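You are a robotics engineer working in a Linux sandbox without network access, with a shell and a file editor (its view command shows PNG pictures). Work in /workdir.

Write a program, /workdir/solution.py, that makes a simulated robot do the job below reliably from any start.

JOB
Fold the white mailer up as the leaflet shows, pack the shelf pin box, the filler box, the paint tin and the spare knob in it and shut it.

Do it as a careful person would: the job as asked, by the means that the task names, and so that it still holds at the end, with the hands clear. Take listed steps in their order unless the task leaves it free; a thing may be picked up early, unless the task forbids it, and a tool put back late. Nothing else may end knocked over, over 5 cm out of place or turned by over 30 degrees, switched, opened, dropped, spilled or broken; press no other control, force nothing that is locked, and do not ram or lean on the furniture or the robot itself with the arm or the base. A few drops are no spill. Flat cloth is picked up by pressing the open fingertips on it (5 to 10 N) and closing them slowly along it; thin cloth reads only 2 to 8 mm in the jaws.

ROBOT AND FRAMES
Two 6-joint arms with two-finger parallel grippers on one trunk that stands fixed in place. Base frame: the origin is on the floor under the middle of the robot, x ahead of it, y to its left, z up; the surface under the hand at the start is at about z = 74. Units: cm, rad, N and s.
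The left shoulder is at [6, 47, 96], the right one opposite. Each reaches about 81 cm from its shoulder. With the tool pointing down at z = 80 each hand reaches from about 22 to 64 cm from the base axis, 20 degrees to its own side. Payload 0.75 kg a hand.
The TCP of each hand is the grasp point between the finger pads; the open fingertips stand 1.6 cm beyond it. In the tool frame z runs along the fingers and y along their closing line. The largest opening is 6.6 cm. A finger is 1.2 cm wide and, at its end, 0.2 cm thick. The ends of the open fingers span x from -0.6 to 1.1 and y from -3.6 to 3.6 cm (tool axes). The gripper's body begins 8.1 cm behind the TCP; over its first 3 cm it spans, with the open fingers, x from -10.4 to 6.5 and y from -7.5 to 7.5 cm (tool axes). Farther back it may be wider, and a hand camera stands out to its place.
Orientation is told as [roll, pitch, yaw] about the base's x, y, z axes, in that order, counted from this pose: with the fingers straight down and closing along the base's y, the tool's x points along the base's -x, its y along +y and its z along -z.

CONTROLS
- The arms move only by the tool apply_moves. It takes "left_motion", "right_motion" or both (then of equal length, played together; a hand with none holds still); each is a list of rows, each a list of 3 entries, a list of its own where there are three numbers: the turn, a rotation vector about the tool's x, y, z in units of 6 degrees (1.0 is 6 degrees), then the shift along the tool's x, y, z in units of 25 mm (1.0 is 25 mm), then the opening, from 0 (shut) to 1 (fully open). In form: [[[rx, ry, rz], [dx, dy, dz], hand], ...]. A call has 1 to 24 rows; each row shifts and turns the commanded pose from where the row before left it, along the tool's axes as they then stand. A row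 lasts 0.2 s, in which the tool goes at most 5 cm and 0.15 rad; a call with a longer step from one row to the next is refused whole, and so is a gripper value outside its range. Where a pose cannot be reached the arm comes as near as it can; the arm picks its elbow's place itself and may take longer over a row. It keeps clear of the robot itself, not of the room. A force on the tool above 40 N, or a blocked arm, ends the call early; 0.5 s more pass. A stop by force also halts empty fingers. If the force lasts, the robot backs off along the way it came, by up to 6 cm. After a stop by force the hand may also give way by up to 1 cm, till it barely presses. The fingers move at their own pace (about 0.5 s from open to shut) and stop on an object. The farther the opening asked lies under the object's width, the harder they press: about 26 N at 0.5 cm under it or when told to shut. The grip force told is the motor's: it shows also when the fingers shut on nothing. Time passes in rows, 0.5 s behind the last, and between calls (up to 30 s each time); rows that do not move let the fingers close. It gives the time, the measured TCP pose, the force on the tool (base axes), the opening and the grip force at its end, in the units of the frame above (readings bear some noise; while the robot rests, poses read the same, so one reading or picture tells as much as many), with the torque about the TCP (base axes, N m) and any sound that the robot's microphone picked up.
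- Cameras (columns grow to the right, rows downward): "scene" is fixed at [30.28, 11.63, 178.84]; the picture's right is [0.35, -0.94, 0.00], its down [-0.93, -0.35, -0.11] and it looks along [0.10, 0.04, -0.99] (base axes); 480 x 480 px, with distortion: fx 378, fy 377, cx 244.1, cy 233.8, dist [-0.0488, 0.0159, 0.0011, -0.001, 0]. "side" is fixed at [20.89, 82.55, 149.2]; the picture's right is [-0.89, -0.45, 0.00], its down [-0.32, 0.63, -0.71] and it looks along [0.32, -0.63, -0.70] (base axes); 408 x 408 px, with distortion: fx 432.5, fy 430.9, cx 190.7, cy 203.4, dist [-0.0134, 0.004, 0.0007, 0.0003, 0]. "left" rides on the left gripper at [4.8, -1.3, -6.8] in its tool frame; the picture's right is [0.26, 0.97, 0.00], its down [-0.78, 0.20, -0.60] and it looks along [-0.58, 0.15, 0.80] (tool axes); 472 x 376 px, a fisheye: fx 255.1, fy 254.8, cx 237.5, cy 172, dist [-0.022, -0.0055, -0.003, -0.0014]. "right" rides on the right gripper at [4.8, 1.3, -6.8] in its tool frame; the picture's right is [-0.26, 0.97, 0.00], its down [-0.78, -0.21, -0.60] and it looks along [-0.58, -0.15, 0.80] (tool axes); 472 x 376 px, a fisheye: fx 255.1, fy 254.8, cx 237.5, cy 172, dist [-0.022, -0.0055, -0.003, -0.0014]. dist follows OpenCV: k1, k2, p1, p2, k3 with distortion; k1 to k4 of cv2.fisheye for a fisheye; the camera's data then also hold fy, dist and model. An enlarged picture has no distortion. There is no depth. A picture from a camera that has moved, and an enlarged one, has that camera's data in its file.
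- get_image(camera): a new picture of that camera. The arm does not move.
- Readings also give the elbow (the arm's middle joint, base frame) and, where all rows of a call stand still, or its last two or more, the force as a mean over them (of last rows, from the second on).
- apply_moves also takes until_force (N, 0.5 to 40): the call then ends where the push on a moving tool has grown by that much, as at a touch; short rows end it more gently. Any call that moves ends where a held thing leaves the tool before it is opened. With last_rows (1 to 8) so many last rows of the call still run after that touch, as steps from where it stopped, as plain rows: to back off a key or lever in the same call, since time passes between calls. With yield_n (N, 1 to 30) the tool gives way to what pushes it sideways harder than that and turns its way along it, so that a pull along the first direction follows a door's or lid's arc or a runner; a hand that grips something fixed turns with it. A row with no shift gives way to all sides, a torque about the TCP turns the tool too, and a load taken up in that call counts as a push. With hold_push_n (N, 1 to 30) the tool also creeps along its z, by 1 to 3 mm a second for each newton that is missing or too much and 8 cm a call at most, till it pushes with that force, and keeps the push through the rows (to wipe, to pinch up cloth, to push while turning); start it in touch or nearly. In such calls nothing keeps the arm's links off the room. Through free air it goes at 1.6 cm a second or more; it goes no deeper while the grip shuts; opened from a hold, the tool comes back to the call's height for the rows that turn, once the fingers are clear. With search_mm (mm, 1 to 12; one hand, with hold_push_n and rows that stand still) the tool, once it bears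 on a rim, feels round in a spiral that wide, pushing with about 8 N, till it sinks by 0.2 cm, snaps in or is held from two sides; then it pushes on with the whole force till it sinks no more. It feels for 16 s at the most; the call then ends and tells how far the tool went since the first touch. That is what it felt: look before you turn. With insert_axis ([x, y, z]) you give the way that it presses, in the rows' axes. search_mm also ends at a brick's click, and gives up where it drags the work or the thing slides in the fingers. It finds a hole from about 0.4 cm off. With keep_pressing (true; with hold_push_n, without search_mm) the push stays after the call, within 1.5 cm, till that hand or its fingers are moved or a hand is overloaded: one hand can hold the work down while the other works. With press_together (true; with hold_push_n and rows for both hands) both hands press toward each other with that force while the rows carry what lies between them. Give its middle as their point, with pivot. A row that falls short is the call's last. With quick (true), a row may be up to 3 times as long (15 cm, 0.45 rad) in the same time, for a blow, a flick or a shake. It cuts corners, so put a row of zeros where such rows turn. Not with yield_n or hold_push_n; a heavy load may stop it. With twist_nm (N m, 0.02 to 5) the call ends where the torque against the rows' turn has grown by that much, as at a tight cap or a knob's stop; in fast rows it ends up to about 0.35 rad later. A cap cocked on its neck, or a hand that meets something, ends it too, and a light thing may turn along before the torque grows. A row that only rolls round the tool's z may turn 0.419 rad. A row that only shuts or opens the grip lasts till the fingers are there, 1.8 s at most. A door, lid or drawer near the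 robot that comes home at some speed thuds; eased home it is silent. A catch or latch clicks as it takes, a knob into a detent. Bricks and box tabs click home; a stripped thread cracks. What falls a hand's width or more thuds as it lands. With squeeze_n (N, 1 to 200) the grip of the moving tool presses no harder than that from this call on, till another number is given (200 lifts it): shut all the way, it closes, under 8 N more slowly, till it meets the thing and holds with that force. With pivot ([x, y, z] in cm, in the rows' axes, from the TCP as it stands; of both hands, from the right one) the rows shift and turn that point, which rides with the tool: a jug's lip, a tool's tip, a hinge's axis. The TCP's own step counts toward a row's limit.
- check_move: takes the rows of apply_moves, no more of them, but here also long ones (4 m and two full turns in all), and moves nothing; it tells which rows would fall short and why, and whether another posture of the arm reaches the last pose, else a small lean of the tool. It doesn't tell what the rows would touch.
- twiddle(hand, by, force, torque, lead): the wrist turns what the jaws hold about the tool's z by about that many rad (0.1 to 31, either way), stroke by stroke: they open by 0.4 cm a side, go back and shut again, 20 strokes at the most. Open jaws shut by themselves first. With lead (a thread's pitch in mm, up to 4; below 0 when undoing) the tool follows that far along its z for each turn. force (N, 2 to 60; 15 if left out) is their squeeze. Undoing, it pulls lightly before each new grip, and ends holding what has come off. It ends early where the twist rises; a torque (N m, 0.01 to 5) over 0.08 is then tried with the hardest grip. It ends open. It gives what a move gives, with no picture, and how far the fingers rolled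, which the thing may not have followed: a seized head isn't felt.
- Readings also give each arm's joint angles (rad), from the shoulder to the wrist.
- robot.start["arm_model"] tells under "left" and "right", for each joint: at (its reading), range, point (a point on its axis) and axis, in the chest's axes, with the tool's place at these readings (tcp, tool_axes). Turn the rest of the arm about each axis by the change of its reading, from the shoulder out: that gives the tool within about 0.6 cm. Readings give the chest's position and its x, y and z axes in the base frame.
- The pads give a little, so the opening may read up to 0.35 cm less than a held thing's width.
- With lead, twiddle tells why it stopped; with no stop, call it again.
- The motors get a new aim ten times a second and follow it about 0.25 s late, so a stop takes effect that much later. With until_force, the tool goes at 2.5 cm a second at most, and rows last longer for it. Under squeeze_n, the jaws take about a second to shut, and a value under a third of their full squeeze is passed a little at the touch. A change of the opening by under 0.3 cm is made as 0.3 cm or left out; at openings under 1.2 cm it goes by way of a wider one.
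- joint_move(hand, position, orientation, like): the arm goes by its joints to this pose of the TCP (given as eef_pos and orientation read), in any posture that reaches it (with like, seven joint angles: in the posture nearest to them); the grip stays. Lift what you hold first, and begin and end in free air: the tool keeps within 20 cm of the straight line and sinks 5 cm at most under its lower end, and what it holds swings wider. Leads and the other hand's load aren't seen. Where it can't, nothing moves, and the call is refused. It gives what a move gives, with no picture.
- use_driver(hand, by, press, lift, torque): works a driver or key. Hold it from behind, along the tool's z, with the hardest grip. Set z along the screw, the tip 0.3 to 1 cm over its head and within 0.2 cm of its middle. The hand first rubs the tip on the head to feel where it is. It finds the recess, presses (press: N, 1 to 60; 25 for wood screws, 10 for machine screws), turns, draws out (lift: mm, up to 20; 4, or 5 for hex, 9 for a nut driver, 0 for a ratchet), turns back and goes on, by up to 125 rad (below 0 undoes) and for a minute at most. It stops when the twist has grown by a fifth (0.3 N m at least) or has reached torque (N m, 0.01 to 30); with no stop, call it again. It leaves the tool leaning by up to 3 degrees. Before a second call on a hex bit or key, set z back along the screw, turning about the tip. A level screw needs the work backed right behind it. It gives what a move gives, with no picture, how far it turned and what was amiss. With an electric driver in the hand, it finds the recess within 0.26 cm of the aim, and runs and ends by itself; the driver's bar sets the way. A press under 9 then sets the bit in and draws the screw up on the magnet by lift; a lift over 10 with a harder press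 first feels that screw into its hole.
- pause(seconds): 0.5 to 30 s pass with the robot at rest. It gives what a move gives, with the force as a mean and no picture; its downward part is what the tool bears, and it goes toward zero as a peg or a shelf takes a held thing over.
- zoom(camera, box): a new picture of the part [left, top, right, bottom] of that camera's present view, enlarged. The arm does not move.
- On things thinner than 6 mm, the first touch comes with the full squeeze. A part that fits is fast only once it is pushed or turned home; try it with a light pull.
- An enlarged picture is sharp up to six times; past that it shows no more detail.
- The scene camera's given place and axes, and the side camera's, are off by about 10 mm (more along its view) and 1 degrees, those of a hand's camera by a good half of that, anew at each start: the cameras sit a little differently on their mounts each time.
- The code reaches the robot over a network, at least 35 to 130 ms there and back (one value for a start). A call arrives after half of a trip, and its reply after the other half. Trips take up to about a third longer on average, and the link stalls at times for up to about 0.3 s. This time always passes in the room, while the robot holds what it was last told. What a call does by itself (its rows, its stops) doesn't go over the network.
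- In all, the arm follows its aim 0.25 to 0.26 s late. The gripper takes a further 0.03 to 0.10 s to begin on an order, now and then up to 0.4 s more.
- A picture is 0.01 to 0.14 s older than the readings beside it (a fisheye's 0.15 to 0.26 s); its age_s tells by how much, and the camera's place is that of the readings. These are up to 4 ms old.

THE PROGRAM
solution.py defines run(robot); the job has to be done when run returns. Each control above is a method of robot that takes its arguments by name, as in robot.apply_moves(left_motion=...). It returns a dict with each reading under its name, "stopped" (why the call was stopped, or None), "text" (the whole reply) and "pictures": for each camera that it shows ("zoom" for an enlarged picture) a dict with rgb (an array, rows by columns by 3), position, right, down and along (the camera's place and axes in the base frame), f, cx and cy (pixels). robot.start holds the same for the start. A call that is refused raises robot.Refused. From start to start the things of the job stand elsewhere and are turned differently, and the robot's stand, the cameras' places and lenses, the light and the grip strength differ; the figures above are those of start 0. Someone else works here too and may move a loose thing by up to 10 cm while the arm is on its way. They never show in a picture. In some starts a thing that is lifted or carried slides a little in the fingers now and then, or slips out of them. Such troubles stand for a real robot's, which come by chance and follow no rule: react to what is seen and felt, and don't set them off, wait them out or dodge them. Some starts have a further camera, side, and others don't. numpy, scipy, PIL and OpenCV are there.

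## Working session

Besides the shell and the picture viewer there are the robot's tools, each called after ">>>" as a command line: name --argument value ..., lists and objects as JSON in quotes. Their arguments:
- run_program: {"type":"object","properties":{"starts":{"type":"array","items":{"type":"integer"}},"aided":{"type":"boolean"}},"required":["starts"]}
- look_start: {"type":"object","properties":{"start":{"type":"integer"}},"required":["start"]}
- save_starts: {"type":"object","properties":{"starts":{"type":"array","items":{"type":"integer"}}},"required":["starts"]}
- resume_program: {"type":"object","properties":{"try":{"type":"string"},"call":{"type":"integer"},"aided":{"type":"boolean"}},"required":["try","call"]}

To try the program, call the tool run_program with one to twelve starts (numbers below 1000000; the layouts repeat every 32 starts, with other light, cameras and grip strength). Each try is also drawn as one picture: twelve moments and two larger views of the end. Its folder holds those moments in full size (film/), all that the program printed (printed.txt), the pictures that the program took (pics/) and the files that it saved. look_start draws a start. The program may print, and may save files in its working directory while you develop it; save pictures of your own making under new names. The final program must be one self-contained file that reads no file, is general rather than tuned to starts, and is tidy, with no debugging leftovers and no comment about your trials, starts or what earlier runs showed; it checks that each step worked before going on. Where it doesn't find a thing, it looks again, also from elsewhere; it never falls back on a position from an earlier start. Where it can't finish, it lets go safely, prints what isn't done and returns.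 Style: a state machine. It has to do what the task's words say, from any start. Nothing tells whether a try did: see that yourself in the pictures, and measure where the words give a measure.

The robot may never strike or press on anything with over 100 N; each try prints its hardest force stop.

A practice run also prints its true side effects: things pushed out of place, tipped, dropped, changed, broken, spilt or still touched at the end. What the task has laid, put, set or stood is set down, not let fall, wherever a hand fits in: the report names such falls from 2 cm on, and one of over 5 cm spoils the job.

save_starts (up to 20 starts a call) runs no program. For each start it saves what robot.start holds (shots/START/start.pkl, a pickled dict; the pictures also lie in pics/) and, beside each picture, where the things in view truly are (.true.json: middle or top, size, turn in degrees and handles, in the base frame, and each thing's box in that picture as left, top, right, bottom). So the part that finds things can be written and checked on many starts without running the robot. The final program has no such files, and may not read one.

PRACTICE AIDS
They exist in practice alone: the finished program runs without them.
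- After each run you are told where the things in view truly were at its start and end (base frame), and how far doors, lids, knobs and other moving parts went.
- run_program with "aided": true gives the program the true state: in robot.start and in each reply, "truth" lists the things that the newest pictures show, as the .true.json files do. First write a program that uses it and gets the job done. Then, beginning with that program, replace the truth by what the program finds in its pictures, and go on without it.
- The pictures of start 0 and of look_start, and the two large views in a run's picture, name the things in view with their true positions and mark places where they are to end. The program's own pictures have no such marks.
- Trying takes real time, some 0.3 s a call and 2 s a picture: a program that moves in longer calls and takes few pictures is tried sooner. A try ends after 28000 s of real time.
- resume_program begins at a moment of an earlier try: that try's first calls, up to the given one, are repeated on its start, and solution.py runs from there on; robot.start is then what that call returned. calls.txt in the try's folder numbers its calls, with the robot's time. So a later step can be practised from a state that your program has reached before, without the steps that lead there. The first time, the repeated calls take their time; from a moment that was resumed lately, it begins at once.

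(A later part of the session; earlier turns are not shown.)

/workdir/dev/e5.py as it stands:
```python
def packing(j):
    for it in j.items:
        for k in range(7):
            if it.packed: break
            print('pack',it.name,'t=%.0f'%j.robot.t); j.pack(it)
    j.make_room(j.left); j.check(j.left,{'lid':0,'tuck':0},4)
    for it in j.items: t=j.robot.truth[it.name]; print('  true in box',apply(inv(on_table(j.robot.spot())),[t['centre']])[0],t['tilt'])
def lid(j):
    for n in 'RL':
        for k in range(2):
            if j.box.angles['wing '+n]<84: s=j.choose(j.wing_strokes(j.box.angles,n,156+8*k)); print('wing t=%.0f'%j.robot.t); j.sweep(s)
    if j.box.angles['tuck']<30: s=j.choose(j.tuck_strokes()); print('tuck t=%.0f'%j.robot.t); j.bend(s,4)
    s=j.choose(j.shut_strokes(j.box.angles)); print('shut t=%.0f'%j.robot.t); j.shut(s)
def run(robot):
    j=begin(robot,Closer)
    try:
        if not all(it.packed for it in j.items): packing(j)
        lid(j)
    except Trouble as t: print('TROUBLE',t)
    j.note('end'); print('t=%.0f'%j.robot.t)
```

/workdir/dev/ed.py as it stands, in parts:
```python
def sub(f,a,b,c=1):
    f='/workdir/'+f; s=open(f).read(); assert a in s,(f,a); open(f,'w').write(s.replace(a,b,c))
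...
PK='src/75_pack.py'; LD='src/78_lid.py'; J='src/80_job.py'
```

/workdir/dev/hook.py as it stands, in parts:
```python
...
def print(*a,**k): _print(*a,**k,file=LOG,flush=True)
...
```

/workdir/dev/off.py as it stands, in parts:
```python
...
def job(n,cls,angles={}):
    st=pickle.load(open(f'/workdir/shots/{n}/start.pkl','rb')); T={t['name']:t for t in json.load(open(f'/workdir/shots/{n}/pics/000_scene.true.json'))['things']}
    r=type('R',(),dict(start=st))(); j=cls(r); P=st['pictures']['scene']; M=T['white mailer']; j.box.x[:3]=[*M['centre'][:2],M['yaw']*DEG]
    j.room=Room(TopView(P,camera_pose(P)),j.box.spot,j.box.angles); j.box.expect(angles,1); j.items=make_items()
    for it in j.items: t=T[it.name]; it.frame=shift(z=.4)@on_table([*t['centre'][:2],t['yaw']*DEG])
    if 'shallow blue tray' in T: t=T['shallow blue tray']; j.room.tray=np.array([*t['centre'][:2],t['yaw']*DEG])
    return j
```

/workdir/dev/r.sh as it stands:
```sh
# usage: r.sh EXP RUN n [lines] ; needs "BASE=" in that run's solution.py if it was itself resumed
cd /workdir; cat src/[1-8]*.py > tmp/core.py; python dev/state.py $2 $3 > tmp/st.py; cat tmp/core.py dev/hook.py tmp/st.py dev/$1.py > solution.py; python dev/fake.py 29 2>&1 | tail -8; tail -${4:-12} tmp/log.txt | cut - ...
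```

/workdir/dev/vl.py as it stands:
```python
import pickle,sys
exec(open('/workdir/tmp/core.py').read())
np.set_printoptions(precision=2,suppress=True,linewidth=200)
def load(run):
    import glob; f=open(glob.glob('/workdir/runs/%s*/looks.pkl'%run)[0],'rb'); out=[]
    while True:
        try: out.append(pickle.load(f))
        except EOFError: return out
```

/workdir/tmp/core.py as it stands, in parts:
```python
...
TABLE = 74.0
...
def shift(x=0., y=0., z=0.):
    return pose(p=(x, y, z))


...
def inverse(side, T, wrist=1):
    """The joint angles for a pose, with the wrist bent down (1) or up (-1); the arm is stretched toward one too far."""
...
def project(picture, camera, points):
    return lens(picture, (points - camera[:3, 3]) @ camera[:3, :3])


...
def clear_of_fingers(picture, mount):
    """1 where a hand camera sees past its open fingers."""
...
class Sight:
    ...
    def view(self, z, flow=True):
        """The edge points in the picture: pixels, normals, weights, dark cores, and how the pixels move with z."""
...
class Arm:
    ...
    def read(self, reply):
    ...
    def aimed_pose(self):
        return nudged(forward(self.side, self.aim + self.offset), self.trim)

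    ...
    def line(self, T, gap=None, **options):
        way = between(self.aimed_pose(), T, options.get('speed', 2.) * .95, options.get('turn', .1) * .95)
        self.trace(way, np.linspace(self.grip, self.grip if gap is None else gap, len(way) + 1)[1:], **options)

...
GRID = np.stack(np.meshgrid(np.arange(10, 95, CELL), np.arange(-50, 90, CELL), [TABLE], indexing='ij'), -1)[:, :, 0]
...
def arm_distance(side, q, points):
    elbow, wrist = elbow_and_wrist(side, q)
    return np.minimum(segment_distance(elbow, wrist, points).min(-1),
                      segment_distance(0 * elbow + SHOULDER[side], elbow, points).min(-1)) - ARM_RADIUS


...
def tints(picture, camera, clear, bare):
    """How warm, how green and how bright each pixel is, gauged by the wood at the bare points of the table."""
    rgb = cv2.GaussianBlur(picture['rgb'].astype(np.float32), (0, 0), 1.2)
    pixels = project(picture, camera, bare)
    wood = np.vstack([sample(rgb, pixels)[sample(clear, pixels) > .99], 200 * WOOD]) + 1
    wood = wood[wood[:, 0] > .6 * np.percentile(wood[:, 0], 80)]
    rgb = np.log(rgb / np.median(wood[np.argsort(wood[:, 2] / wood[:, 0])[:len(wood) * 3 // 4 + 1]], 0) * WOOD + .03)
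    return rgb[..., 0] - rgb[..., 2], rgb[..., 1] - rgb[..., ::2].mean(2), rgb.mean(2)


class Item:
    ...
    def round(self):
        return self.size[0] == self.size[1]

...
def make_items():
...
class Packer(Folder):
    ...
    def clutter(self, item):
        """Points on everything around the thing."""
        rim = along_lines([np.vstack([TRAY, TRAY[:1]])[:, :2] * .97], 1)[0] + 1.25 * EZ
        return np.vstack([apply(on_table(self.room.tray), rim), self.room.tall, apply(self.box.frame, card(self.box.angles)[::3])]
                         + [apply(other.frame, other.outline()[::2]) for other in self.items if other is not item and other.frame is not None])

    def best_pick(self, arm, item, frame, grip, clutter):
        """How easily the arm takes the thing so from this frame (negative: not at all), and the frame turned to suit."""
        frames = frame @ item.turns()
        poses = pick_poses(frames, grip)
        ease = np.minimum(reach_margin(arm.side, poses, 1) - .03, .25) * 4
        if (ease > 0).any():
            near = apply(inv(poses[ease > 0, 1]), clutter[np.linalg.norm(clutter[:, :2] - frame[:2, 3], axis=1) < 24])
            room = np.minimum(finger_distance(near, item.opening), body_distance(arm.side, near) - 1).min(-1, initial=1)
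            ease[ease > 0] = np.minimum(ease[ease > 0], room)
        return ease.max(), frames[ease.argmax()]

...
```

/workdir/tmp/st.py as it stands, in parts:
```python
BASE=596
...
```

```bash
cd /workdir && cat src/60_hands.py
```

```text
# ---------------------------------------------------------------- hands at work on the mailer

PARKED = {'left': np.array([0, -.3, 1.9, 0, 1.3, 0]), 'right': np.array([.2, -.3, 1.9, 0, 1.3, 0])}


def pinch_stroke(angles, name, grip, path, gap, back=4., **details):
    """Comes in along the fingers, pinches a panel and takes it through a list of folds."""
    shapes = [{**angles, **step} for step in path]
    poses = [placed(shape)[INDEX[name]] @ grip for shape in shapes]
    return Stroke([poses[0] @ shift(z=-back), poses[0]] + poses, [gap, gap] + [2 * HALF] * len(poses),
                  [angles, angles] + shapes, (name, PANELS[name].parent), name=name, **details)


def bearing(name, point, shape, R):
    """The pose, turned as R, in which the shut fingers just bear on a panel's underside near a point of the flat blank."""
    move, panel = placed(shape)[INDEX[name]], PANELS[name]
    normal, shifts = -move[:3, 2], np.arange(0, 4, .07)
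    near = np.stack(np.meshgrid(*[np.arange(-4, 4.1, .25)] * 2), -1).reshape(-1, 2) + point
    near = (apply(move, np.insert(near[within(panel.outline, near)], 2, 0, 1)) - apply(move, [(*point, 0)])) @ R
    blocked = finger_distance(near - shifts[:, None, None] * (normal @ R), 0).min(-1) < .05
    tip = apply(move, [(*point, 0)])[0] + normal * shifts[blocked].max(initial=0)
    return pose(R, tip)


def push_stroke(name, point, shapes, turns, release, touch=(), **details):
    """The shut fingers bear on a panel through the shapes, and go back with it as far as the shape numbered release."""
    poses = [bearing(name, p, shape, R) for p, shape, R in zip(np.broadcast_to(point, (len(shapes), 2)), shapes, turns)]
    order = [*range(len(poses)), *range(len(poses) - 2, release - 1, -1)]
    first, last = (shift(*placed(shapes[k])[INDEX[name], :3, 2] * -.9) @ poses[k] for k in (0, release))
    return Stroke([first @ shift(z=-4), first, *(poses[k] for k in order), last @ shift(z=-5)], 0,
                  [shapes[k] for k in (0, 0, *order, release)], (name, *touch), name=name, peak=2 + len(poses), **details)


def leaning(lean, azimuth, roll):
    """A hand's turn, in degrees: its wrist leans toward the azimuth, and without a roll the depth camera is uppermost."""
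    return spin(2, azimuth * DEG) @ spin(1, lean * DEG) @ spin(0, np.pi) @ spin(2, roll * DEG)


def turning(first, last, roll, sx, shares):
    """Turns on the way from one (lean, azimuth) to another, mirrored for the side with sx = -1."""
    return [leaning(lean, 90 - sx * (90 - azimuth), sx * roll)
            for lean, azimuth in first + np.subtract(last, first) * shares[:, None]]


def ear_tops(angles, n):
    """The frame between the top corners of a side's ears, and how far apart these are."""
    moves = placed(angles)
    front, back = (apply(moves[INDEX[wall + ' ear ' + n]], [(SIGN[n] * 11.05, y, HALF)])[0] for wall, y in (('front', -10.86), ('back', 10.86)))
    _, y, z = back - front
    return pose(spin(0, np.arctan2(z, y)), (front + back) / 2), np.hypot(y, z)


def slanted(sx, sy, degrees):
    return sx * np.sin(degrees * DEG), sy * np.cos(degrees * DEG)


def both_ways(grip):
    return grip, grip @ FLIP


def through(names, corners, step=6.):
    """Folds in small steps along a list of angle tuples."""
    corners = np.array(corners, float).reshape(-1, len(names))
    rows = [corners[0]]
    for a, b in zip(corners, corners[1:]):
        rows += list(np.linspace(a, b, int(abs(b - a).max() / step) + 2)[1:])
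    return [dict(zip(names, row)) for row in rows]


class Hands:
    """Looking, reaching, pinching and dragging."""

    def __init__(self, robot):
        self.robot = robot
        self.arms = {side: Arm(robot, side) for side in SHOULDER}
        self.left, self.right = self.arms['left'], self.arms['right']
        self.box = Tracker(self.arms)
        self.room = None
        self.holding = False
        self.views = 0
        self.skew = np.zeros(3)    # what the scene camera's places are off by

    def other(self, arm):
        return self.right if arm is self.left else self.left

    def obstacles(self, arm):
        return np.vstack([apply(self.box.frame, card(self.box.angles)), self.room.points, self.other(arm).outline()])

    def travel(self, arm, T, gap=None, wrist=None):
        """Takes the hand through free air to a pose in the base frame."""
        gap = arm.grip if gap is None else gap
        way = route(arm.side, arm.aim + arm.offset, arm.aim_for(T, wrist) + arm.offset, max(gap, arm.gap), self.obstacles(arm),
                    4.5 if arm.gripping else 2)
        if way is None:
            raise Trouble('no free way for the %s hand' % arm.side)
        for q in way:
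            arm.cross(q - arm.offset, gap)
        if np.linalg.norm(gap_between(forward(arm.side, arm.links()), forward(arm.side, arm.aim))[:3]) > 3:
            arm.resync()
            raise Trouble('the %s hand did not arrive' % arm.side)
        arm.learn_lag()

    def trace(self, arm, poses, gaps=None, **options):
        arm.trace(self.box.frame @ np.array(poses), gaps, **options)

    def look(self, arm):
        if not self.box.look(arm):
            raise Trouble('the mailer is not where it was expected')

    def vantages(self, arm, target, nearest, farthest):
        """Free poses from which the hand's camera looks down on a point, and the effort of going to each."""
        self.views += 1
        rng = np.random.default_rng(self.views)
        turns = leaning(*rng.uniform([0, -180, -180], [65, 180, 180], (2000, 3)).T)
        sights = apply(arm.mount, SIGHT * rng.uniform(nearest, farthest, (len(turns), 1)))
        poses = pose(turns, target - np.einsum('nij,nj->ni', turns, sights))
        q = inverse(arm.side, poses)
        effort = np.linalg.norm((q - arm.aim) * [4, 4, 3, 1, 1.5, .7], axis=1)
        usable = np.flatnonzero((joint_room(q) > .05) & ((poses @ arm.mount)[:, 2, :3] @ SIGHT < -.55))
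        usable = usable[np.argsort(effort[usable] + rng.uniform(0, 3, len(usable)))[:150]]
        usable = usable[free_distance(arm.side, q[usable], OPEN, self.obstacles(arm)) > 3 + 2 * arm.gripping][:70]
        return poses[usable], effort[usable]

    def viewpoints(self, arm):
        """Such poses for the mailer, the most telling first."""
        box, points = self.box, card(self.box.angles)
        weights = np.maximum([box.doubt.get(NAMES[i], 0) for i in CARD_OWNER], .5) ** 2
        poses, effort = self.vantages(arm, apply(box.frame, [np.average(points, 0, weights) / 2 + points.mean(0) / 2])[0], 21, 30)
        clear = clear_of_fingers(arm.sample, arm.mount)
        left = np.array([Sight(arm.sample, clear, *box.prior(arm, inv(box.frame) @ T)).promise() for T in poses]).reshape(-1, 25)
        return poses[np.argsort(np.log(np.hypot(left[:, 9:], 1.2 * DEG)).sum(1) + .4 * np.log(left[:, 6:9]).sum(1) + .15 * effort)]

    def overview(self, arm, names=(), within=2.5):
        """Looks at the mailer from well chosen places until it is found and these creases' angles are known."""
        failed = []
        for _ in range(4):
            T = next((T for T in self.viewpoints(arm) if all(np.linalg.norm((T - F)[:3, 0]) > .6 for F in failed)), None)
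            if T is not None:
                self.travel(arm, T, 0 if arm.gripping else OPEN, 1)
                if not self.box.look(arm, wide=self.box.slide[0] > 2):
                    failed.append(T)
                elif all(self.box.doubt[name] < within for name in names):
                    return
        if len(failed) == 4 or self.box.slide.any():
            raise Trouble('the mailer is not where it was expected')

    def check(self, arm, folds, doubt, cm=.7, degrees=3):
        """After a stroke: measures the folds that it should have made, and the mailer's place."""
        box = self.box
        box.disturb(cm, degrees)
        box.expect({name: angle for name, angle in box.angles.items() if angle > 5 and box.doubt[name] < 3}, 3)
        box.expect(folds, doubt)
        self.overview(arm, list(folds))

    def park(self, arm):
        self.travel(arm, forward(arm.side, PARKED[arm.side]), OPEN, 1)

    def make_room(self, arm):
        other = self.other(arm)
        if abs(other.aim - PARKED[other.side]).max() > .2:
            self.park(other)

    def survey(self, near, radius, yaws):
        """Finds the mailer and maps the table, first with the scene camera and then with the left hand's."""
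        box, picture = self.box, self.robot.get_image(camera='scene')['pictures']['scene']
        view = TopView(picture, shift(*self.skew) @ camera_pose(picture))
        spot, score = view.find(view.white, faces(box.angles), near, radius, yaws)
        if score < .3:
            raise Trouble('the mailer is not in sight')
        self.room = Room(view, spot, box.angles)
        box.disturb(3, 4, spot)
        self.park(self.right)
        self.overview(self.left)
        self.skew[:2] += box.spot[:2] - spot[:2]
        self.room = Room(TopView(picture, shift(*self.skew) @ camera_pose(picture)), box.spot, box.angles)

    # choosing where the mailer has to lie for a stroke

    def hold_margins(self, holds, frames):
        poses = frames[..., None, :, :] @ holds
        margins = reach_margin('right', poses[..., None, :, :], 1)
        return poses, np.minimum(margins, (poses[..., 0, 3] - self.room.front - 4) / 10)

    def margin(self, arm, stroke, frames):
        poses = frames[..., None, :, :] @ stroke.poses[stroke.keys]
        margin = reach_margin(arm.side, poses, stroke.wrist)
        if hasattr(stroke, 'rests'):
            margin = np.minimum(margin, (apply(frames, stroke.rests)[..., 0].min(-1) - self.room.front - 1) / 10)
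        if stroke.holds is not None:
            margin = np.minimum(margin, self.hold_margins(stroke.holds, frames)[1].max(-1))
        return margin

    def keeps_from(self, arm, stroke, frame, points):
        q = inverse(arm.side, frame @ stroke.poses[stroke.keys], stroke.wrist)
        local = apply(inv(forward(arm.side, q)), points)
        return min(body_distance(arm.side, local).min(), finger_distance(local, OPEN).min(),
                   arm_distance(arm.side, q, points).min())

    def best_hold(self, stroke, frame):
        """The right hand's best pose for holding the mailer during a stroke of the left; None if there is none."""
        poses, margins = self.hold_margins(stroke.holds, frame)
        swept = np.vstack([card(stroke.shapes[k]) for k in stroke.keys[::2]])
        things = np.vstack([self.room.points, apply(frame, swept[swept[:, 2] > 1])])
        for i in np.argsort(-np.minimum(margins, .3), kind='stable'):
            near, outline = apply(inv(poses[i]), things), arm_outline('right', inverse('right', poses[i]), OPEN)
            if (margins[i] > 0 and body_distance('right', near).min() > .5
                    and (stroke.holds[i, 2, 3] > 3 or finger_distance(near, OPEN).min() > .8)
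                    and self.keeps_from(self.left, stroke, frame, outline) > 2):
                return stroke.holds[i]
        return None

    def is_free(self, arm, stroke, frame):
        q = inverse(arm.side, frame @ stroke.poses[stroke.keys], stroke.wrist)
        return (self.keeps_from(arm, stroke, frame, self.room.points) > 1.5
                and all(arm_distance(arm.side, q[i], apply(frame, card(stroke.shapes[k]))) > 1
                        for i, k in enumerate(stroke.keys))
                and (stroke.holds is None or self.best_hold(stroke, frame) is not None))

    def possible(self, strokes, frame, least):
        """The strokes that the left arm can make with the mailer in this frame, the best first."""
        arm = self.left
        margins = [self.margin(arm, stroke, frame) for stroke in strokes]
        order = np.argsort([-min(m, .4) - .15 * (stroke.wrist == arm.wrist) for m, stroke in zip(margins, strokes)])
        return [strokes[i] for i in order if margins[i] > least and self.is_free(arm, strokes[i], frame)]

    def fitting(self, strokes):
        strokes = [stroke for stroke in strokes if stroke.clearance('left') > .1]
        if not strokes:
            raise Trouble('the hand does not fit in')
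        return strokes + [stroke.other_wrist() for stroke in strokes]

    def worth(self, groups):
        """For each spot, how well the left arm could make a stroke of every group there."""
        worth = np.where(self.room.margin(self.box.angles, SPOT_FRAMES) > 0, .35, -1)
        for strokes in groups:
            if strokes[0].holds is not None:
                good = worth > .1
                worth[good] = np.minimum(worth[good], self.hold_margins(strokes[0].holds, SPOT_FRAMES[good])[1].max(-1))
            good = worth > .1
            if good.any():
                worth[good] = np.minimum(worth[good], np.max([self.margin(self.left, s, SPOT_FRAMES[good]) for s in strokes], 0))
        return worth

    def choose(self, strokes, later=tuple):
        """The best of the strokes; first the mailer is dragged round, if need be, to where the later ones also suit."""
        strokes = self.fitting(strokes)
        for least in (.08, .02, .02, 0):
            for stroke in self.possible(strokes, self.box.frame, least):
                return stroke
            groups = [strokes, *map(self.fitting, later())]
            worth = self.worth(groups)
            while len(groups) > 1 and (worth > .1).sum() < 3:
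                groups.pop()
                worth = self.worth(groups)
            self.bring(worth, lambda cell: all(self.possible(group, SPOT_FRAMES[cell], .1) for group in groups))
        raise Trouble('no place is found for the mailer')

    def handles(self):
        """The best pinches by which the mailer can be dragged from where it lies."""
        angles, options = self.box.angles, []
        if angles['front'] > 19:
            options += [('front', (sx * x, -8.8), slanted(sx, -1, slant), max(angles['front'], 50))
                        for sx in (-1, 1) for x, slant in ((2.4, 0), (3.5, 35))]
        for wall, sy in (('front', -1), ('back', 1)):
            for n, sx in SIGN.items():
                ear = wall + ' ear ' + n
                if angles['front'] < 60 and max(angles[ear], angles[wall]) > 19:
                    options += [(ear, (sx * 11.3, sy * 8.5), slanted(sx, sy, slant), max(angles[ear], 52 * (angles[wall] < 30)))
                                for slant in (90, 60, 40)]
        strokes = [pinch_stroke(angles, name, grip, [{name: angle}], 5.8 if angle > angles[name] + 10 else 4)
                   for name, tip, toward, angle in options for grip in both_ways(on_panel(name, tip, toward))]
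        strokes = [stroke for stroke in strokes if stroke.clearance('left') > .8]
        return self.possible(strokes + [stroke.other_wrist() for stroke in strokes], self.box.frame, -.05)[:5]

    def bring(self, worth, allowed):
        """Drags the mailer to a spot with a high worth, or as near to one as a single grip allows."""
        arm, start = self.left, spot_cell(self.box.spot)
        stands = self.room.margin(self.box.angles, SPOT_FRAMES)
        price = 1 + 2 * np.clip(1.5 - stands, 0, 9) ** 2
        penalty = np.where((worth > .1) & (stands > 0), 60 * np.clip(.35 - worth, 0, 1) + 2 * price, np.inf)
        plans = []
        for handle in self.handles():
            usable = (self.margin(arm, handle, SPOT_FRAMES) > .03) & (stands > min(-.5, stands[start] - 1))
            held = inverse(arm.side, SPOT_FRAMES @ handle.poses[1], handle.wrist)
            plans.append((handle, *spread_from(start, np.where(usable, price, np.inf), held)))
        if not plans:
            raise Trouble('the mailer offers no grip')
        totals = np.array([total + penalty for _, total, _ in plans])
        for k in np.argsort(totals, axis=None)[:300]:
            i, *cell = np.unravel_index(k, totals.shape)
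            if np.isfinite(totals.flat[k]) and allowed(tuple(cell)):
                return self.drag(plans[i][0], plans[i][2], tuple(cell), start)
        goals = SPOTS[np.isfinite(penalty)]
        if not len(goals):
            raise Trouble('no place is found for the mailer')
        far = abs(wrap(SPOTS[0, 0, :, 2, None] - goals[:, 2])).min(1)
        totals = np.array([total + 200 * far + 2 * price for _, total, _ in plans])
        i, *cell = np.unravel_index(totals.argmin(), totals.shape)
        self.drag(plans[i][0], plans[i][2], tuple(cell), start)

    def drag(self, handle, back, cell, start):
        arm, spots = self.left, []
        while cell != start:
            spots.insert(0, SPOTS[cell])
            i, j, k = np.subtract(cell, back[cell])
            cell = (i, j, k % SPOTS.shape[2])
        if not spots:
            raise Trouble('the mailer cannot be brought into reach')
        self.pinch(arm, handle)
        spots = np.array([self.box.spot] + spots)
        spots[:, 2] = np.unwrap(spots[:, 2])
        for _ in range(2):
            spots[1:-1] = (spots[:-2] + 2 * spots[1:-1] + spots[2:]) / 4
        held = inv(self.box.frame) @ arm.aimed_pose()
        try:
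            arm.trace(shift(z=self.box.x[3] + .1) @ on_table(spots[1:]) @ held, speed=2.2)
        finally:
            now = arm.pose() @ inv(held)
            self.box.disturb(1, 3, [now[0, 3], now[1, 3], np.arctan2(now[1, 0], now[0, 0])])
        self.let_go(arm, handle.gaps[0])
        self.box.expect({handle.name: max(self.box.angles[handle.name], sprung_back(handle.shapes[-1][handle.name]))}, 4)
        self.look(arm)

    # holding and pinching

    def hold(self, stroke):
        """The right hand's open fingers press the mailer down by a flap, or with their sides by two ears or a closed side."""
        arm, T = self.right, self.best_hold(stroke, self.box.frame)
        n, high = 'LR'[int(T[0, 3] > 0)], T[2, 3] > 3
        view = pose(leaning(45, 90 - 90 * SIGN[n], 0), (SIGN[n] * 14, 0, 10)) if high else shift(z=3.5) @ T
        self.travel(arm, self.box.frame @ view, OPEN, 1)
        self.box.look(arm)
        if high:
            if self.box.angles['outer ' + n] < 80:
                T = ear_tops(self.box.angles, n)[0] @ pose(T[:3, :3]) @ shift(*-FLANK)
            arm.jaws(1.5 if T[1, 3] < -2 else OPEN, rows=1)
            self.travel(arm, self.box.frame @ shift(z=2.2) @ T, wrist=1)
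        self.holding = True
        self.trace(arm, [shift(z=1) @ T])
        self.trace(arm, [T], push=16 if high else 12, speed=.35)
        self.note('held', arm=arm)

    def draw_walls(self, n, goal):
        """The right hand's fingers, lying on side n's ears, close and sink so that the walls come to these angles."""
        arm, box = self.right, self.box
        steps = through(list(goal), [[box.angles[wall] for wall in goal], list(goal.values())], 2.5)
        frames, widths = map(np.array, zip(*[ear_tops({**box.angles, **step}, n) for step in steps]))
        self.trace(arm, frames @ inv(frames[0]) @ inv(box.frame) @ arm.aimed_pose(), arm.grip + widths - widths[0])
        box.disturb(.3, 1.5)
        box.expect(goal, 6)

    def release(self):
        arm = self.right
        if self.holding:
            arm.push, self.holding = 0., False
            arm.line(shift(z=5) @ arm.aimed_pose())
            self.box.disturb(.5, 2)
            self.box.expect({wall: 81 for wall in ('front', 'back') if self.box.angles[wall] > 84}, 6)
            self.park(arm)

    def reach(self, arm, stroke):
        """Goes to where a stroke begins and takes a close look there."""
        if self.holding and (stroke.holds is None or self.keeps_from(arm, stroke, self.box.frame, self.right.outline()) < 1.5):
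            self.release()
        if not self.holding:
            self.make_room(arm)
        self.travel(arm, self.box.frame @ stroke.poses[0], stroke.gaps[0], stroke.wrist)
        if stroke.holds is not None and not self.holding:
            self.hold(stroke)
        self.box.disturb(.3, 1)
        self.look(arm)

    def pinch(self, arm, stroke):
        self.reach(arm, stroke)
        self.trace(arm, stroke.poses[:2], speed=1.3)
        arm.jaws(0, 26, 6)
        self.box.disturb(.5, 3)
        if not .08 < arm.gap < .9:
            raise Trouble('the card is not between the fingers')
        arm.gripping = True

    def let_go(self, arm, gap, back=4.):
        arm.push, arm.leaning, arm.gripping = 0., False, False
        arm.jaws(gap)
        arm.line(arm.aimed_pose() @ shift(z=-back))

    def back_off(self, arm):
        """Lets go of whatever the hand has and draws it up."""
        arm.push, arm.leaning, arm.gripping = 0., False, False
        arm.command, arm.aim = arm.reading, arm.links()
        for step in (lambda: arm.jaws(min(OPEN, arm.gap + 2.5)), arm.resync,
                     lambda: arm.line(shift(z=2) @ arm.aimed_pose() @ shift(z=-5))):
            try:
                step()
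            except (Trouble, self.robot.Refused) as trouble:
                print('While backing off:', trouble)
```

```bash
cd /workdir && cat src/10_kin.py | sed -n 60,205p; cat dev/off.py dev/state.py; ls runs/054_start29 runs/054_start29/film
```

```text
def inv(T):
    R = np.swapaxes(T[..., :3, :3], -1, -2)
    return pose(R, -(R @ T[..., :3, 3:])[..., 0])


def apply(T, points):
    return np.asarray(points, float) @ np.swapaxes(T[..., :3, :3], -1, -2) + T[..., None, :3, 3]


def about(point, turn):
    R = rot(turn)
    return pose(R, point - R @ point)


def aimed(tip, fingers, closing):
    """A hand's pose from its tip, the way its fingers point and their closing line."""
    z = unit(fingers)
    y = unit(closing - z * (z @ closing))
    return pose(np.c_[np.cross(y, z), y, z], tip)


def on_table(spot):
    """The frame of a thing at spot = (x, y, yaw)."""
    spot = np.asarray(spot, float)
    return pose(spin(2, spot[..., 2]), spot * [1, 1, 0] + TABLE * EZ)


def gap_between(A, B):
    """The shift and the turn, in the outer axes, that take pose A to pose B."""
    return np.r_[B[:3, 3] - A[:3, 3], rotvec(B[:3, :3] @ A[:3, :3].T)]


def nudged(T, d):
    return pose(rot(d[3:]) @ T[..., :3, :3], T[..., :3, 3] + d[:3])


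def between(A, B, step=1.5, turn=8 * DEG):
    """Poses on the straight way from A (left out) to B."""
    d = gap_between(A, B)
    n = int(max(np.linalg.norm(d[:3]) / step, np.linalg.norm(d[3:]) / turn)) + 1
    return [nudged(A, d * (k + 1) / n) for k in range(n)]


FLIP = pose(spin(2, np.pi))


# ---------------------------------------------------------------- the arms' kinematics

SHOULDER = {'left': np.array([6., 47., 96.]), 'right': np.array([6., -47., 96.])}
UPPER, CRANK, FORE = np.hypot(5.955, 30), np.arctan2(5.955, 30), 30.
TIP = np.array([.3, 0, 1.6])
HAND = TIP + 19.98 * EZ
DOWN = np.diag([-1., 1., -1.])
JOINT_LOW = np.array([-2.9, -1.7, .55, -2.9, -1.72, -2.9])
JOINT_HIGH = np.array([2.9, 1.17, 2.95, 2.9, 2.1, 2.9])
STRAIGHT = .2    # a wrist bent by less cannot follow a path
OPEN = 6.59
FLANK = np.array([1.14, 0, -3.2])    # where the fingers' sides lie on an edge


def elbow_and_wrist(side, q):
    heading = np.stack([np.cos(q[..., 0]), np.sin(q[..., 0]), 0 * q[..., 0]], -1)
    a, b = q[..., 1:2] + CRANK, q[..., 1:2] + q[..., 2:3]
    elbow = SHOULDER[side] + UPPER * (np.sin(a) * heading + np.cos(a) * EZ)
    return elbow, elbow + FORE * (np.sin(b) * heading + np.cos(b) * EZ)


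def forward(side, q):
    R = (spin(2, q[..., 0]) @ spin(1, q[..., 1] + q[..., 2]) @ spin(2, q[..., 3])
         @ spin(1, q[..., 4]) @ spin(2, q[..., 5]))
    return pose(R, elbow_and_wrist(side, q)[1] + R @ HAND)


def inverse(side, T, wrist=1):
    """The joint angles for a pose, with the wrist bent down (1) or up (-1); the arm is stretched toward one too far."""
    d = T[..., :3, 3] - T[..., :3, :3] @ HAND - SHOULDER[side]
    waist = np.arctan2(d[..., 1], d[..., 0])
    bend = np.arccos(np.clip(((d ** 2).sum(-1) - UPPER ** 2 - FORE ** 2) / (2 * UPPER * FORE), -1, 1))
    lean = (np.arctan2(np.hypot(d[..., 0], d[..., 1]), d[..., 2])
            - np.arctan2(FORE * np.sin(bend), UPPER + FORE * np.cos(bend)))
    M = np.swapaxes(spin(2, waist) @ spin(1, lean + bend), -1, -2) @ T[..., :3, :3]
    return np.stack([waist, lean - CRANK, bend + CRANK, np.arctan2(wrist * M[..., 1, 2], wrist * M[..., 0, 2]),
                     wrist * np.arccos(np.clip(M[..., 2, 2], -1, 1)),
                     np.arctan2(wrist * M[..., 2, 1], -wrist * M[..., 2, 0])], -1)


def joint_room(q):
    """How far the joints are from the ends of their useful ranges."""
    return np.minimum(np.minimum(q - JOINT_LOW, JOINT_HIGH - q).min(-1), abs(q[..., 4]) - STRAIGHT)


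def tip_jacobian(side, q):
    return (forward(side, q + 1e-5 * np.eye(6))[:, :3, 3] - forward(side, q)[:3, 3]).T / 1e-5


# ---------------------------------------------------------------- the hand's shape

def hand_boxes(side):
    """Rail, depth camera, its bracket, hand camera and wrist, as low and high corners."""
    y = (-2.6, 0) if side == 'left' else (0, 2.6)
    return np.array([[(-2.8, -7.5, -12.1), (1.7, 7.5, -9.7)], [(-10.7, -2.2, -14.6), (-5.8, 2.2, -10.9)],
                     [(-6, -2, -16), (0, 2, -12)], [(3.2, y[0], -11.1), (6.2, y[1], -8.4)],
                     [(-3.5, -3.5, -23), (3, 3.5, -12)]])


def body_distance(side, points):
    """From points in the hand's frame to the hand without its fingers."""
    nearest = np.inf
    for low, high in hand_boxes(side):
        out = np.maximum(low - points, points - high)
        nearest = np.minimum(nearest, np.linalg.norm(np.maximum(out, 0), axis=-1) + np.minimum(out.max(-1), 0))
    return nearest


def finger_distance(points, gap):
    x, y, back = points[..., 0], abs(points[..., 1]) - gap / 2, -points[..., 2]
    depth = np.clip(back, 0, 6.5)
    out = np.stack([np.maximum(x - .5 - .2 * depth, -x - .5 - .35 * depth),
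                    np.maximum(.096 * depth - y, y - .2 - .42 * depth), np.maximum(-back, back - 10)], -1)
    return np.linalg.norm(np.maximum(out, 0), axis=-1) + np.minimum(out.max(-1), 0)


def body_corners(side):
    return np.array([[box[i, 0], box[j, 1], box[k, 2]] for box in hand_boxes(side)
                     for i in (0, 1) for j in (0, 1) for k in (0, 1)])


def finger_corners(gap):
    return np.array([[x, s * (gap / 2 + y), z] for s in (1, -1)
                     for x, y, z in ((-.5, 0, 0), (.5, 0, 0), (-2.2, 2.9, -6.5), (1.5, 2.9, -6.5))])


def arm_outline(side, q, gap):
    """Points on an arm and its hand, for the other arm to keep clear of."""
    elbow, wrist = elbow_and_wrist(side, q)
    corners = np.vstack([body_corners(side), finger_corners(gap)])
    spine = np.vstack([np.linspace(SHOULDER[side], elbow, 8), np.linspace(elbow, wrist, 10)])
    return np.vstack([apply(forward(side, q), corners), *(spine + 4 * e for e in np.vstack([np.eye(3), -np.eye(3)]))])


def segment_distance(a, b, points):
    d = (b - a)[..., None, :]
    r = points - a[..., None, :]
    t = np.clip((r * d).sum(-1) / (d * d).sum(-1), 0, 1)
    return np.linalg.norm(r - t[..., None] * d, axis=-1)
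exec(open('/workdir/dev/vl.py').read())
import json,os,time
FORMED={'front':89,'back':89,**{k+' '+n:v for n in 'LR' for k,v in(('outer',90),('top',88),('inner',92),('front ear',90),('back ear',90))}}
def job(n,cls,angles={}):
    st=pickle.load(open(f'/workdir/shots/{n}/start.pkl','rb')); T={t['name']:t for t in json.load(open(f'/workdir/shots/{n}/pics/000_scene.true.json'))['things']}
    r=type('R',(),dict(start=st))(); j=cls(r); P=st['pictures']['scene']; M=T['white mailer']; j.box.x[:3]=[*M['centre'][:2],M['yaw']*DEG]
    j.room=Room(TopView(P,camera_pose(P)),j.box.spot,j.box.angles); j.box.expect(angles,1); j.items=make_items()
    for it in j.items: t=T[it.name]; it.frame=shift(z=.4)@on_table([*t['centre'][:2],t['yaw']*DEG])
    if 'shallow blue tray' in T: t=T['shallow blue tray']; j.room.tray=np.array([*t['centre'][:2],t['yaw']*DEG])
    return j
import sys,glob,pickle,zlib,base64,re
d=glob.glob('/workdir/runs/%s*'%sys.argv[1])[0]; n=int(sys.argv[2]); f=open(d+'/states.pkl','rb')
while True:
    k,v=pickle.load(f)
    if k=='room': room=v
    elif k==n: break
base=int(re.search(r'BASE=(\d+)',open(d+'/solution.py').read()+'BASE=0').group(1)) if len(sys.argv)<4 else int(sys.argv[3])
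print('BASE=%d'%(base+n)); print('STATE=%r'%base64.b64encode(zlib.compress(pickle.dumps((room,v)))).decode())
sys.stderr.write('resume %s call %d\n'%(d.split('/')[-1],base+n))
runs/054_start29:
calls.txt
film
film.png
items.pkl
log.txt
looks.pkl
m.png
pics
printed.txt
solution.py
states.pkl

runs/054_start29/film:
00_1092s.png
01_1092s.png
02_1092s.png
03_1149s.png
04_1149s.png
05_1149s.png
06_1149s.png
07_1149s.png
08_1149s.png
09_1185s.png
10_1185s.png
11_1185s.png
```

View /workdir/runs/054_start29/film.png

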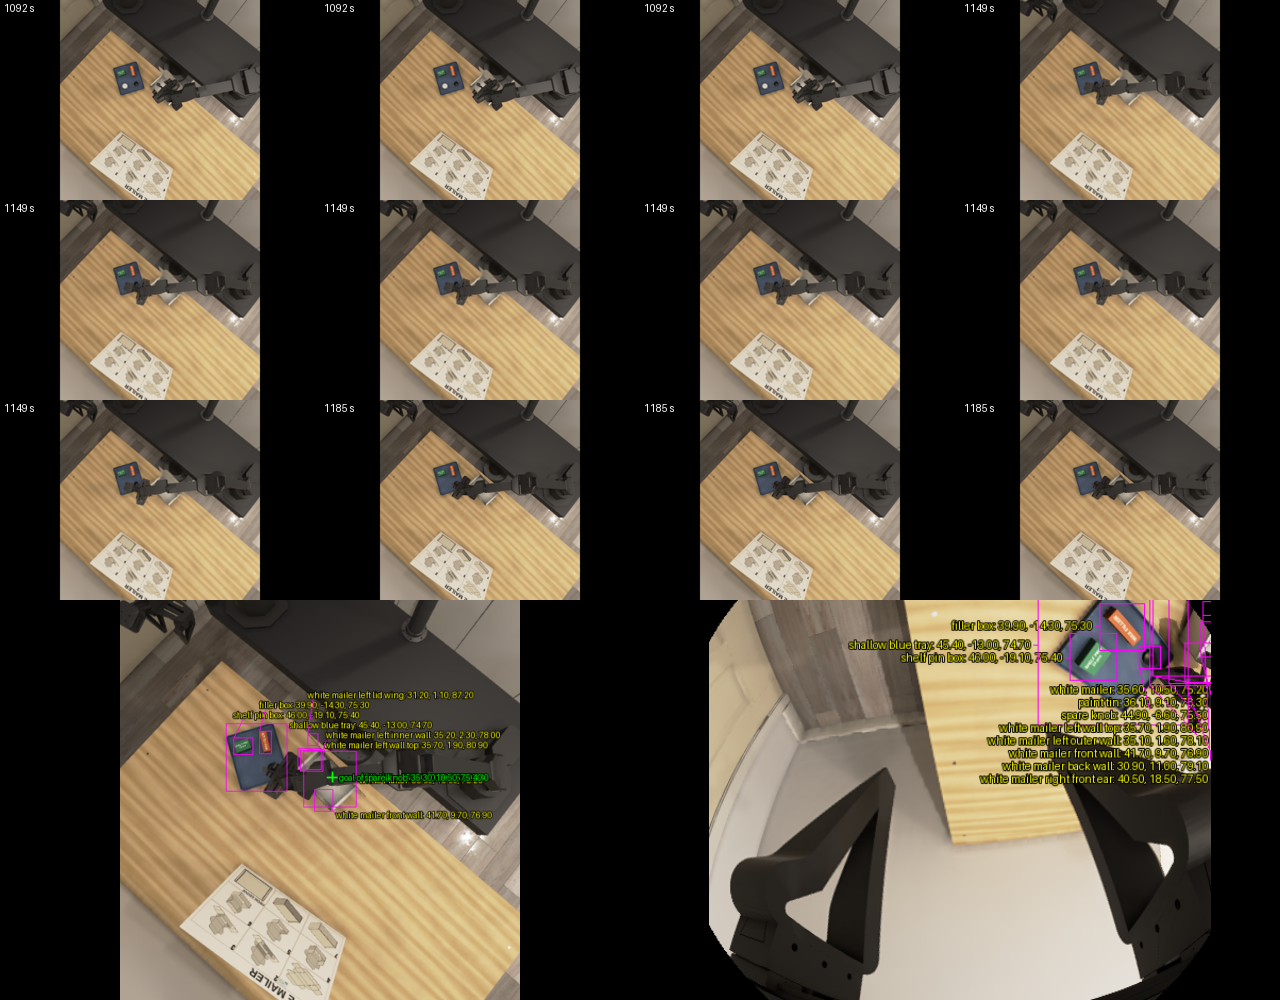

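```bash
cd /workdir && cat dev/i5.py dev/ed.py; python - <<'E'
exec(open('/workdir/dev/ed.py').read())
sub(PK,"""            ease[ease > 0] = np.minimum(ease[ease > 0], room)
""","""            over = arm_distance(arm.side, inverse(arm.side, poses[ease > 0, :2]), clutter[clutter[:, 2] > TABLE + 5]).min(-1)
            ease[ease > 0] = np.min([ease[ease > 0], room, (over - 1) / 2], 0)
""")
E
cat src/[1-8]*.py > tmp/core.py; OMP_NUM_THREADS=1 python dev/i5.py 054
```

```text
exec(open('/workdir/dev/off.py').read())
import glob
d=glob.glob('/workdir/runs/%s*'%sys.argv[1])[0]; f=open(d+'/items.pkl','rb'); j=job(int(d.split('start')[-1])%32,Packer); ims=[]
while True:
    try: r=pickle.load(f)
    except EOFError: break
    P=r['picture']; view=P,r['camera'],clear_of_fingers(P,r['mount']); tint=tints(*view,GRID[(j.room.free>3)&(abs(GRID[...,0]-j.room.front-21)<18)]); out='%3d'%r['n']; im=P['rgb'][...,::-1].copy()
    for it in make_items():
        t=r['truth'].get(it.name)
        vis=t and (sample(view[2],project(P,view[1],apply(on_table([*t['centre'][:2],t['yaw']*DEG]),it.outline()*1.2)))>.99).mean() or 0
        if it.find(*view,tint,r['near']):
            out+=' | %.1f e%.2f %+5.1f %+5.1f%s'%(vis,it.error,*(it.frame[:2,3]-(t['centre'][:2] if t else 0)),'S' if it.size!=it.sizes[0] else ' ')
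            cv2.polylines(im,[cv2.convexHull(project(P,view[1],apply(it.frame,it.outline())).astype(np.int32))],True,(0,255,255),1)
        else: out+=' | %.1f %18s'%(vis,'')
    if len(sys.argv)<3 or r['n'] in eval(sys.argv[2]): print(out); ims.append(im)
cv2.imwrite('/workdir/tmp/a.png',np.hstack(ims[:4]))
def sub(f,a,b,c=1):
    f='/workdir/'+f; s=open(f).read(); assert a in s,(f,a); open(f,'w').write(s.replace(a,b,c))
def cut(f,a,b,new):
    f='/workdir/'+f; s=open(f).read(); i=s.index(a); j=s.index(b,i) if b else len(s); open(f,'w').write(s[:i]+new+s[j:])
K,M,V,A,R,P,H,F,HK='src/10_kin.py src/20_model.py src/30_vision.py src/40_arm.py src/45_room.py src/50_plan.py src/60_hands.py src/70_fold.py dev/hook.py'.split()
PK='src/75_pack.py'; LD='src/78_lid.py'; J='src/80_job.py'
  6 | 1.0 e0.30 -24.7 +14.0  | 1.0                    | 1.0 e0.15  -0.0  -0.1  | 1.0 e0.16  +0.1  +0.1 
  8 | 1.0 e0.19  +0.3  +0.5  | 1.0 e0.19  +0.2  +0.7  | 1.0 e0.11  +0.1  +0.4  | 1.0 e0.15  +0.2  +0.4 
 10 | 1.0 e0.07  +0.3  -0.2  | 0.2                    | 0.1                    | 1.0 e0.13  +0.4  -0.5 
 24 | 1.0 e0.05  +0.1  +0.0  | 0.2                    | 0.4                    | 0.0                   
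 43 | 0.6                    | 1.0 e0.04  +0.1  +0.0  | 0.5                    | 0.0                   
```

```bash
cd /workdir && cat > dev/i6.py <<'E'
exec(open('/workdir/dev/off.py').read())
import glob
d=glob.glob('/workdir/runs/%s*'%sys.argv[1])[0]; f=open(d+'/items.pkl','rb'); j=job(int(d.split('start')[-1])%32,Packer); ims=[]
while True:
    r=pickle.load(f)
    if r['n']==int(sys.argv[2]): break
P=r['picture']; view=P,r['camera'],clear_of_fingers(P,r['mount']); bare=GRID[(j.room.free>3)&(abs(GRID[...,0]-j.room.front-21)<18)]; tint=tints(*view,bare); im=P['rgb'][...,::-1].copy()
for u in project(P,view[1],bare)[::7]: cv2.circle(im,tuple(int(v) for v in u),0,(255,0,0))
ims=[im]
for it in make_items():
    t=r['truth'].get(it.name)
    if t:
        u=project(P,view[1],np.array([t['centre']])+[0,0,.8])[0].astype(int); print(it.name,u,[round(float(c[u[1],u[0]]),2) for c in tint],P['rgb'][u[1],u[0]])
    if it.name[0] in 'p': ims.append(cv2.cvtColor(((it.colours(*tint)[0]*view[2])*255).astype(np.uint8),8))
cv2.imwrite('/workdir/tmp/a.png',np.hstack(ims))
E
OMP_NUM_THREADS=1 python dev/i6.py 054 6
```

```text
paint tin [227  62] [0.14, -0.03, 0.14] [240 231 222]
spare knob [186  94] [0.4, -0.02, -1.29] [62 52 41]
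filler box [218 152] [0.59, -0.04, -0.09] [245 192 152]
shelf pin box [267 128] [0.05, 0.27, -0.34] [111 163 114]
```

View /workdir/tmp/a.png

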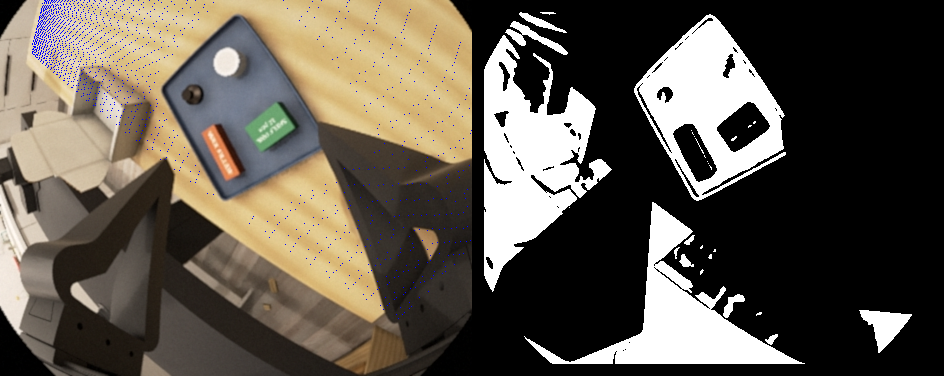

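```bash
cd /workdir && python - <<'E'
exec(open('/workdir/dev/ed.py').read())
sub(PK,"""    pixels = project(picture, camera, bare)
""","""    pixels = 6 * np.unique(np.round(project(picture, camera, bare[np.linalg.norm(bare - camera[:3, 3], axis=1) < 55]) / 6), axis=0)
""")
E
cat src/[1-8]*.py > tmp/core.py; OMP_NUM_THREADS=1 python dev/i5.py 054; OMP_NUM_THREADS=1 python dev/i5.py 053 | head -30; sh dev/r.sh e5 054 37 6
```

```text
  6 | 1.0 e0.22  +0.0  +0.2  | 1.0 e0.17  +0.1  -0.1  | 1.0 e0.14  -0.0  -0.1  | 1.0 e0.18  +0.2  +0.0 
  8 | 1.0 e0.19  +0.3  +0.5  | 1.0 e0.19  +0.2  +0.7  | 1.0 e0.11  +0.1  +0.4  | 1.0 e0.15  +0.2  +0.4 
 10 | 1.0 e0.07  +0.3  -0.2  | 0.2                    | 0.1                    | 1.0 e0.13  +0.4  -0.5 
 24 | 1.0 e0.05  +0.1  +0.0  | 0.2                    | 0.4                    | 0.0                   
 43 | 0.6                    | 1.0 e0.04  +0.1  +0.0  | 0.5                    | 0.0                   
 10 | 1.0 e0.20  -0.4  +0.2  | 1.0 e0.13  -0.6  +0.3  | 1.0 e0.11  -0.6  +0.0  | 1.0 e0.14  -0.4  +0.1 
 12 | 1.0 e0.21  -0.4  +0.4  | 1.0 e0.13  -0.6  +0.4  | 1.0 e0.11  -0.6  +0.1  | 1.0 e0.14  -0.3  +0.1 
 14 | 1.0 e0.20  -0.6  -0.4  | 1.0 e0.17  -0.6  -0.5  | 0.0                    | 0.9 e0.19  -0.5  -0.7 
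 16 | 1.0 e0.17  +0.1  -0.7  | 1.0 e0.12  -0.0  -0.5  | 1.0 e0.18  -0.1  -0.8  | 1.0 e0.20  +0.0  -0.8 
 18 | 1.0 e0.05  +0.3  -0.5  | 0.0                    | 0.0                    | 0.9 e0.09  +0.2  -0.8 
 20 | 1.0 e0.07  -0.2  -0.3  | 1.0 e0.11  -0.3  -0.4  | 1.0 e0.16  -0.3  -0.7  | 0.6                   
 22 | 1.0 e0.22  -0.6  +0.0  | 1.0 e0.11  -0.7  -0.0  | 1.0 e0.14  -0.7  -0.3  | 1.0 e0.15  -0.5  -0.2 
 24 | 0.2                    | 0.7 e0.36  -0.6  +0.3  | 0.0                    | 0.6                   
 26 | 1.0 e0.22  -0.1  -0.5  | 1.0 e0.15  -0.1  -0.5  | 1.0 e0.19  -0.2  -0.7  | 1.0 e0.25  +0.0  -0.7 
 28 | 1.0 e0.19  +0.1  -0.6  | 1.0 e0.09  +0.0  -0.5  | 1.0 e0.17  -0.0  -0.8  | 1.0 e0.20  +0.1  -0.9 
 30 | 1.0 e0.05  +0.3  -0.6  | 0.2                    | 0.0                    | 1.0 e0.10  +0.2  -0.8 
 32 | 1.0 e0.06  -0.1  -0.4  | 1.0 e0.10  -0.3  -0.4  | 1.0 e0.14  -0.2  -0.7  | 0.8                   
 34 | 1.0 e0.21  -0.2  -0.0  | 1.0 e0.11  -0.3  -0.1  | 1.0 e0.12  -0.3  -0.3  | 1.0 e0.11  -0.1  -0.2 
 36 | 0.4                    | 0.3                    | 0.0                    | 0.9 e0.22  -0.5  -0.9 
 38 | 1.0 e0.21  +0.0  -0.5  | 0.0                    | 0.0                    | 1.0 e0.24  +0.1  -0.7 
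 40 | 1.0 e0.20  +0.1  -0.5  | 1.0 e0.09  +0.1  -0.4  | 0.4                    | 1.0 e0.21  +0.2  -0.7 
 42 | 1.0 e0.21  -0.1  -0.0  | 1.0 e0.10  -0.3  +0.1  | 1.0 e0.10  -0.3  -0.2  | 1.0 e0.16  -0.2  -0.2 
 44 | 0.4                    | 1.0 e0.17  -0.6  +0.4  | 1.0 e0.14  -0.7  +0.1  | 1.0 e0.11  -0.5  +0.1 
 46 | 0.6 e0.35  -0.6  -0.5  | 0.0 e0.38 -19.3  -6.7  | 0.7 e0.34  -0.9  -0.8  | 1.0 e0.19  -0.6  -0.5 
 49 | 0.1                    | 0.2 e0.32  +0.3  +1.1  | 0.0                    | 0.0                   
 53 | 1.0 e0.22  -0.2  -0.8  | 1.0 e0.26  -0.1  -0.6  | 0.0                    | 0.4                   
 55 | 0.3                    | 0.0                    | 0.0                    | 0.0                   
 57 | 0.6                    | 1.0 e0.16  -0.3  -0.6  | 0.1                    | 0.4                   
 59 | 1.0 e0.23  -0.2  -0.2  | 1.0 e0.12  -0.4  -0.3  | 0.8 e0.13  -0.3  -0.4  | 1.0 e0.15  -0.1  -0.5 
 61 | 1.0 e0.27  -0.3  -0.6  | 1.0 e0.24  -0.3  -0.5  | 1.0 e0.24  -0.6  -0.8  | 0.7                   
 65 | 1.0 e0.21  +0.3  +0.4  | 1.0 e0.19  +0.4  +0.6  | 1.0 e0.29  +0.2  +0.1  | 1.0 e0.29  +0.4  +0.2 
 67 | 0.3                    | 1.0 e0.15  -0.1  +0.2  | 1.0 e0.22  -0.2  -0.3  | 0.4                   
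 70 | 0.4                    | 1.0 e0.10  +0.0  -0.5  | 1.0 e0.16  +0.1  -0.8  | 1.0 e0.20  +0.3  -0.7 
 72 | 1.0 e0.19  -0.3  -0.2  | 1.0 e0.12  -0.3  -0.4  | 0.9 e0.16  -0.4  -0.5  | 1.0 e0.16  -0.1  -0.4 
 74 | 0.7 e0.34  -0.0  -0.5  | 0.8 e0.30  -0.3  -0.1  | 0.0                    | 0.9 e0.24  -0.3  -0.6 
FAKE ok 189 calls 249.39999999999438
drag by front to [ 40.  12. -90.]
wing t=176
tuck t=197
drag by front to [ 40.  14. -50.]
shut t=232
t=249resume 054_start29 call 633
```

```bash
cd /workdir && python - <<'E'
exec(open('/workdir/dev/ed.py').read())
sub('dev/e5.py',"""    try:
""","""    try:
        if BASE==633: j.left.line(shift(z=8)@j.left.aimed_pose()); j.items[0].packed=True
""")
E
sh dev/r.sh e5 054 37 3
```

```text
FAKE ok 164 calls 219.59999999999607
drag by front to [ 40.  14. -50.]
shut t=199
t=220resume 054_start29 call 633
```

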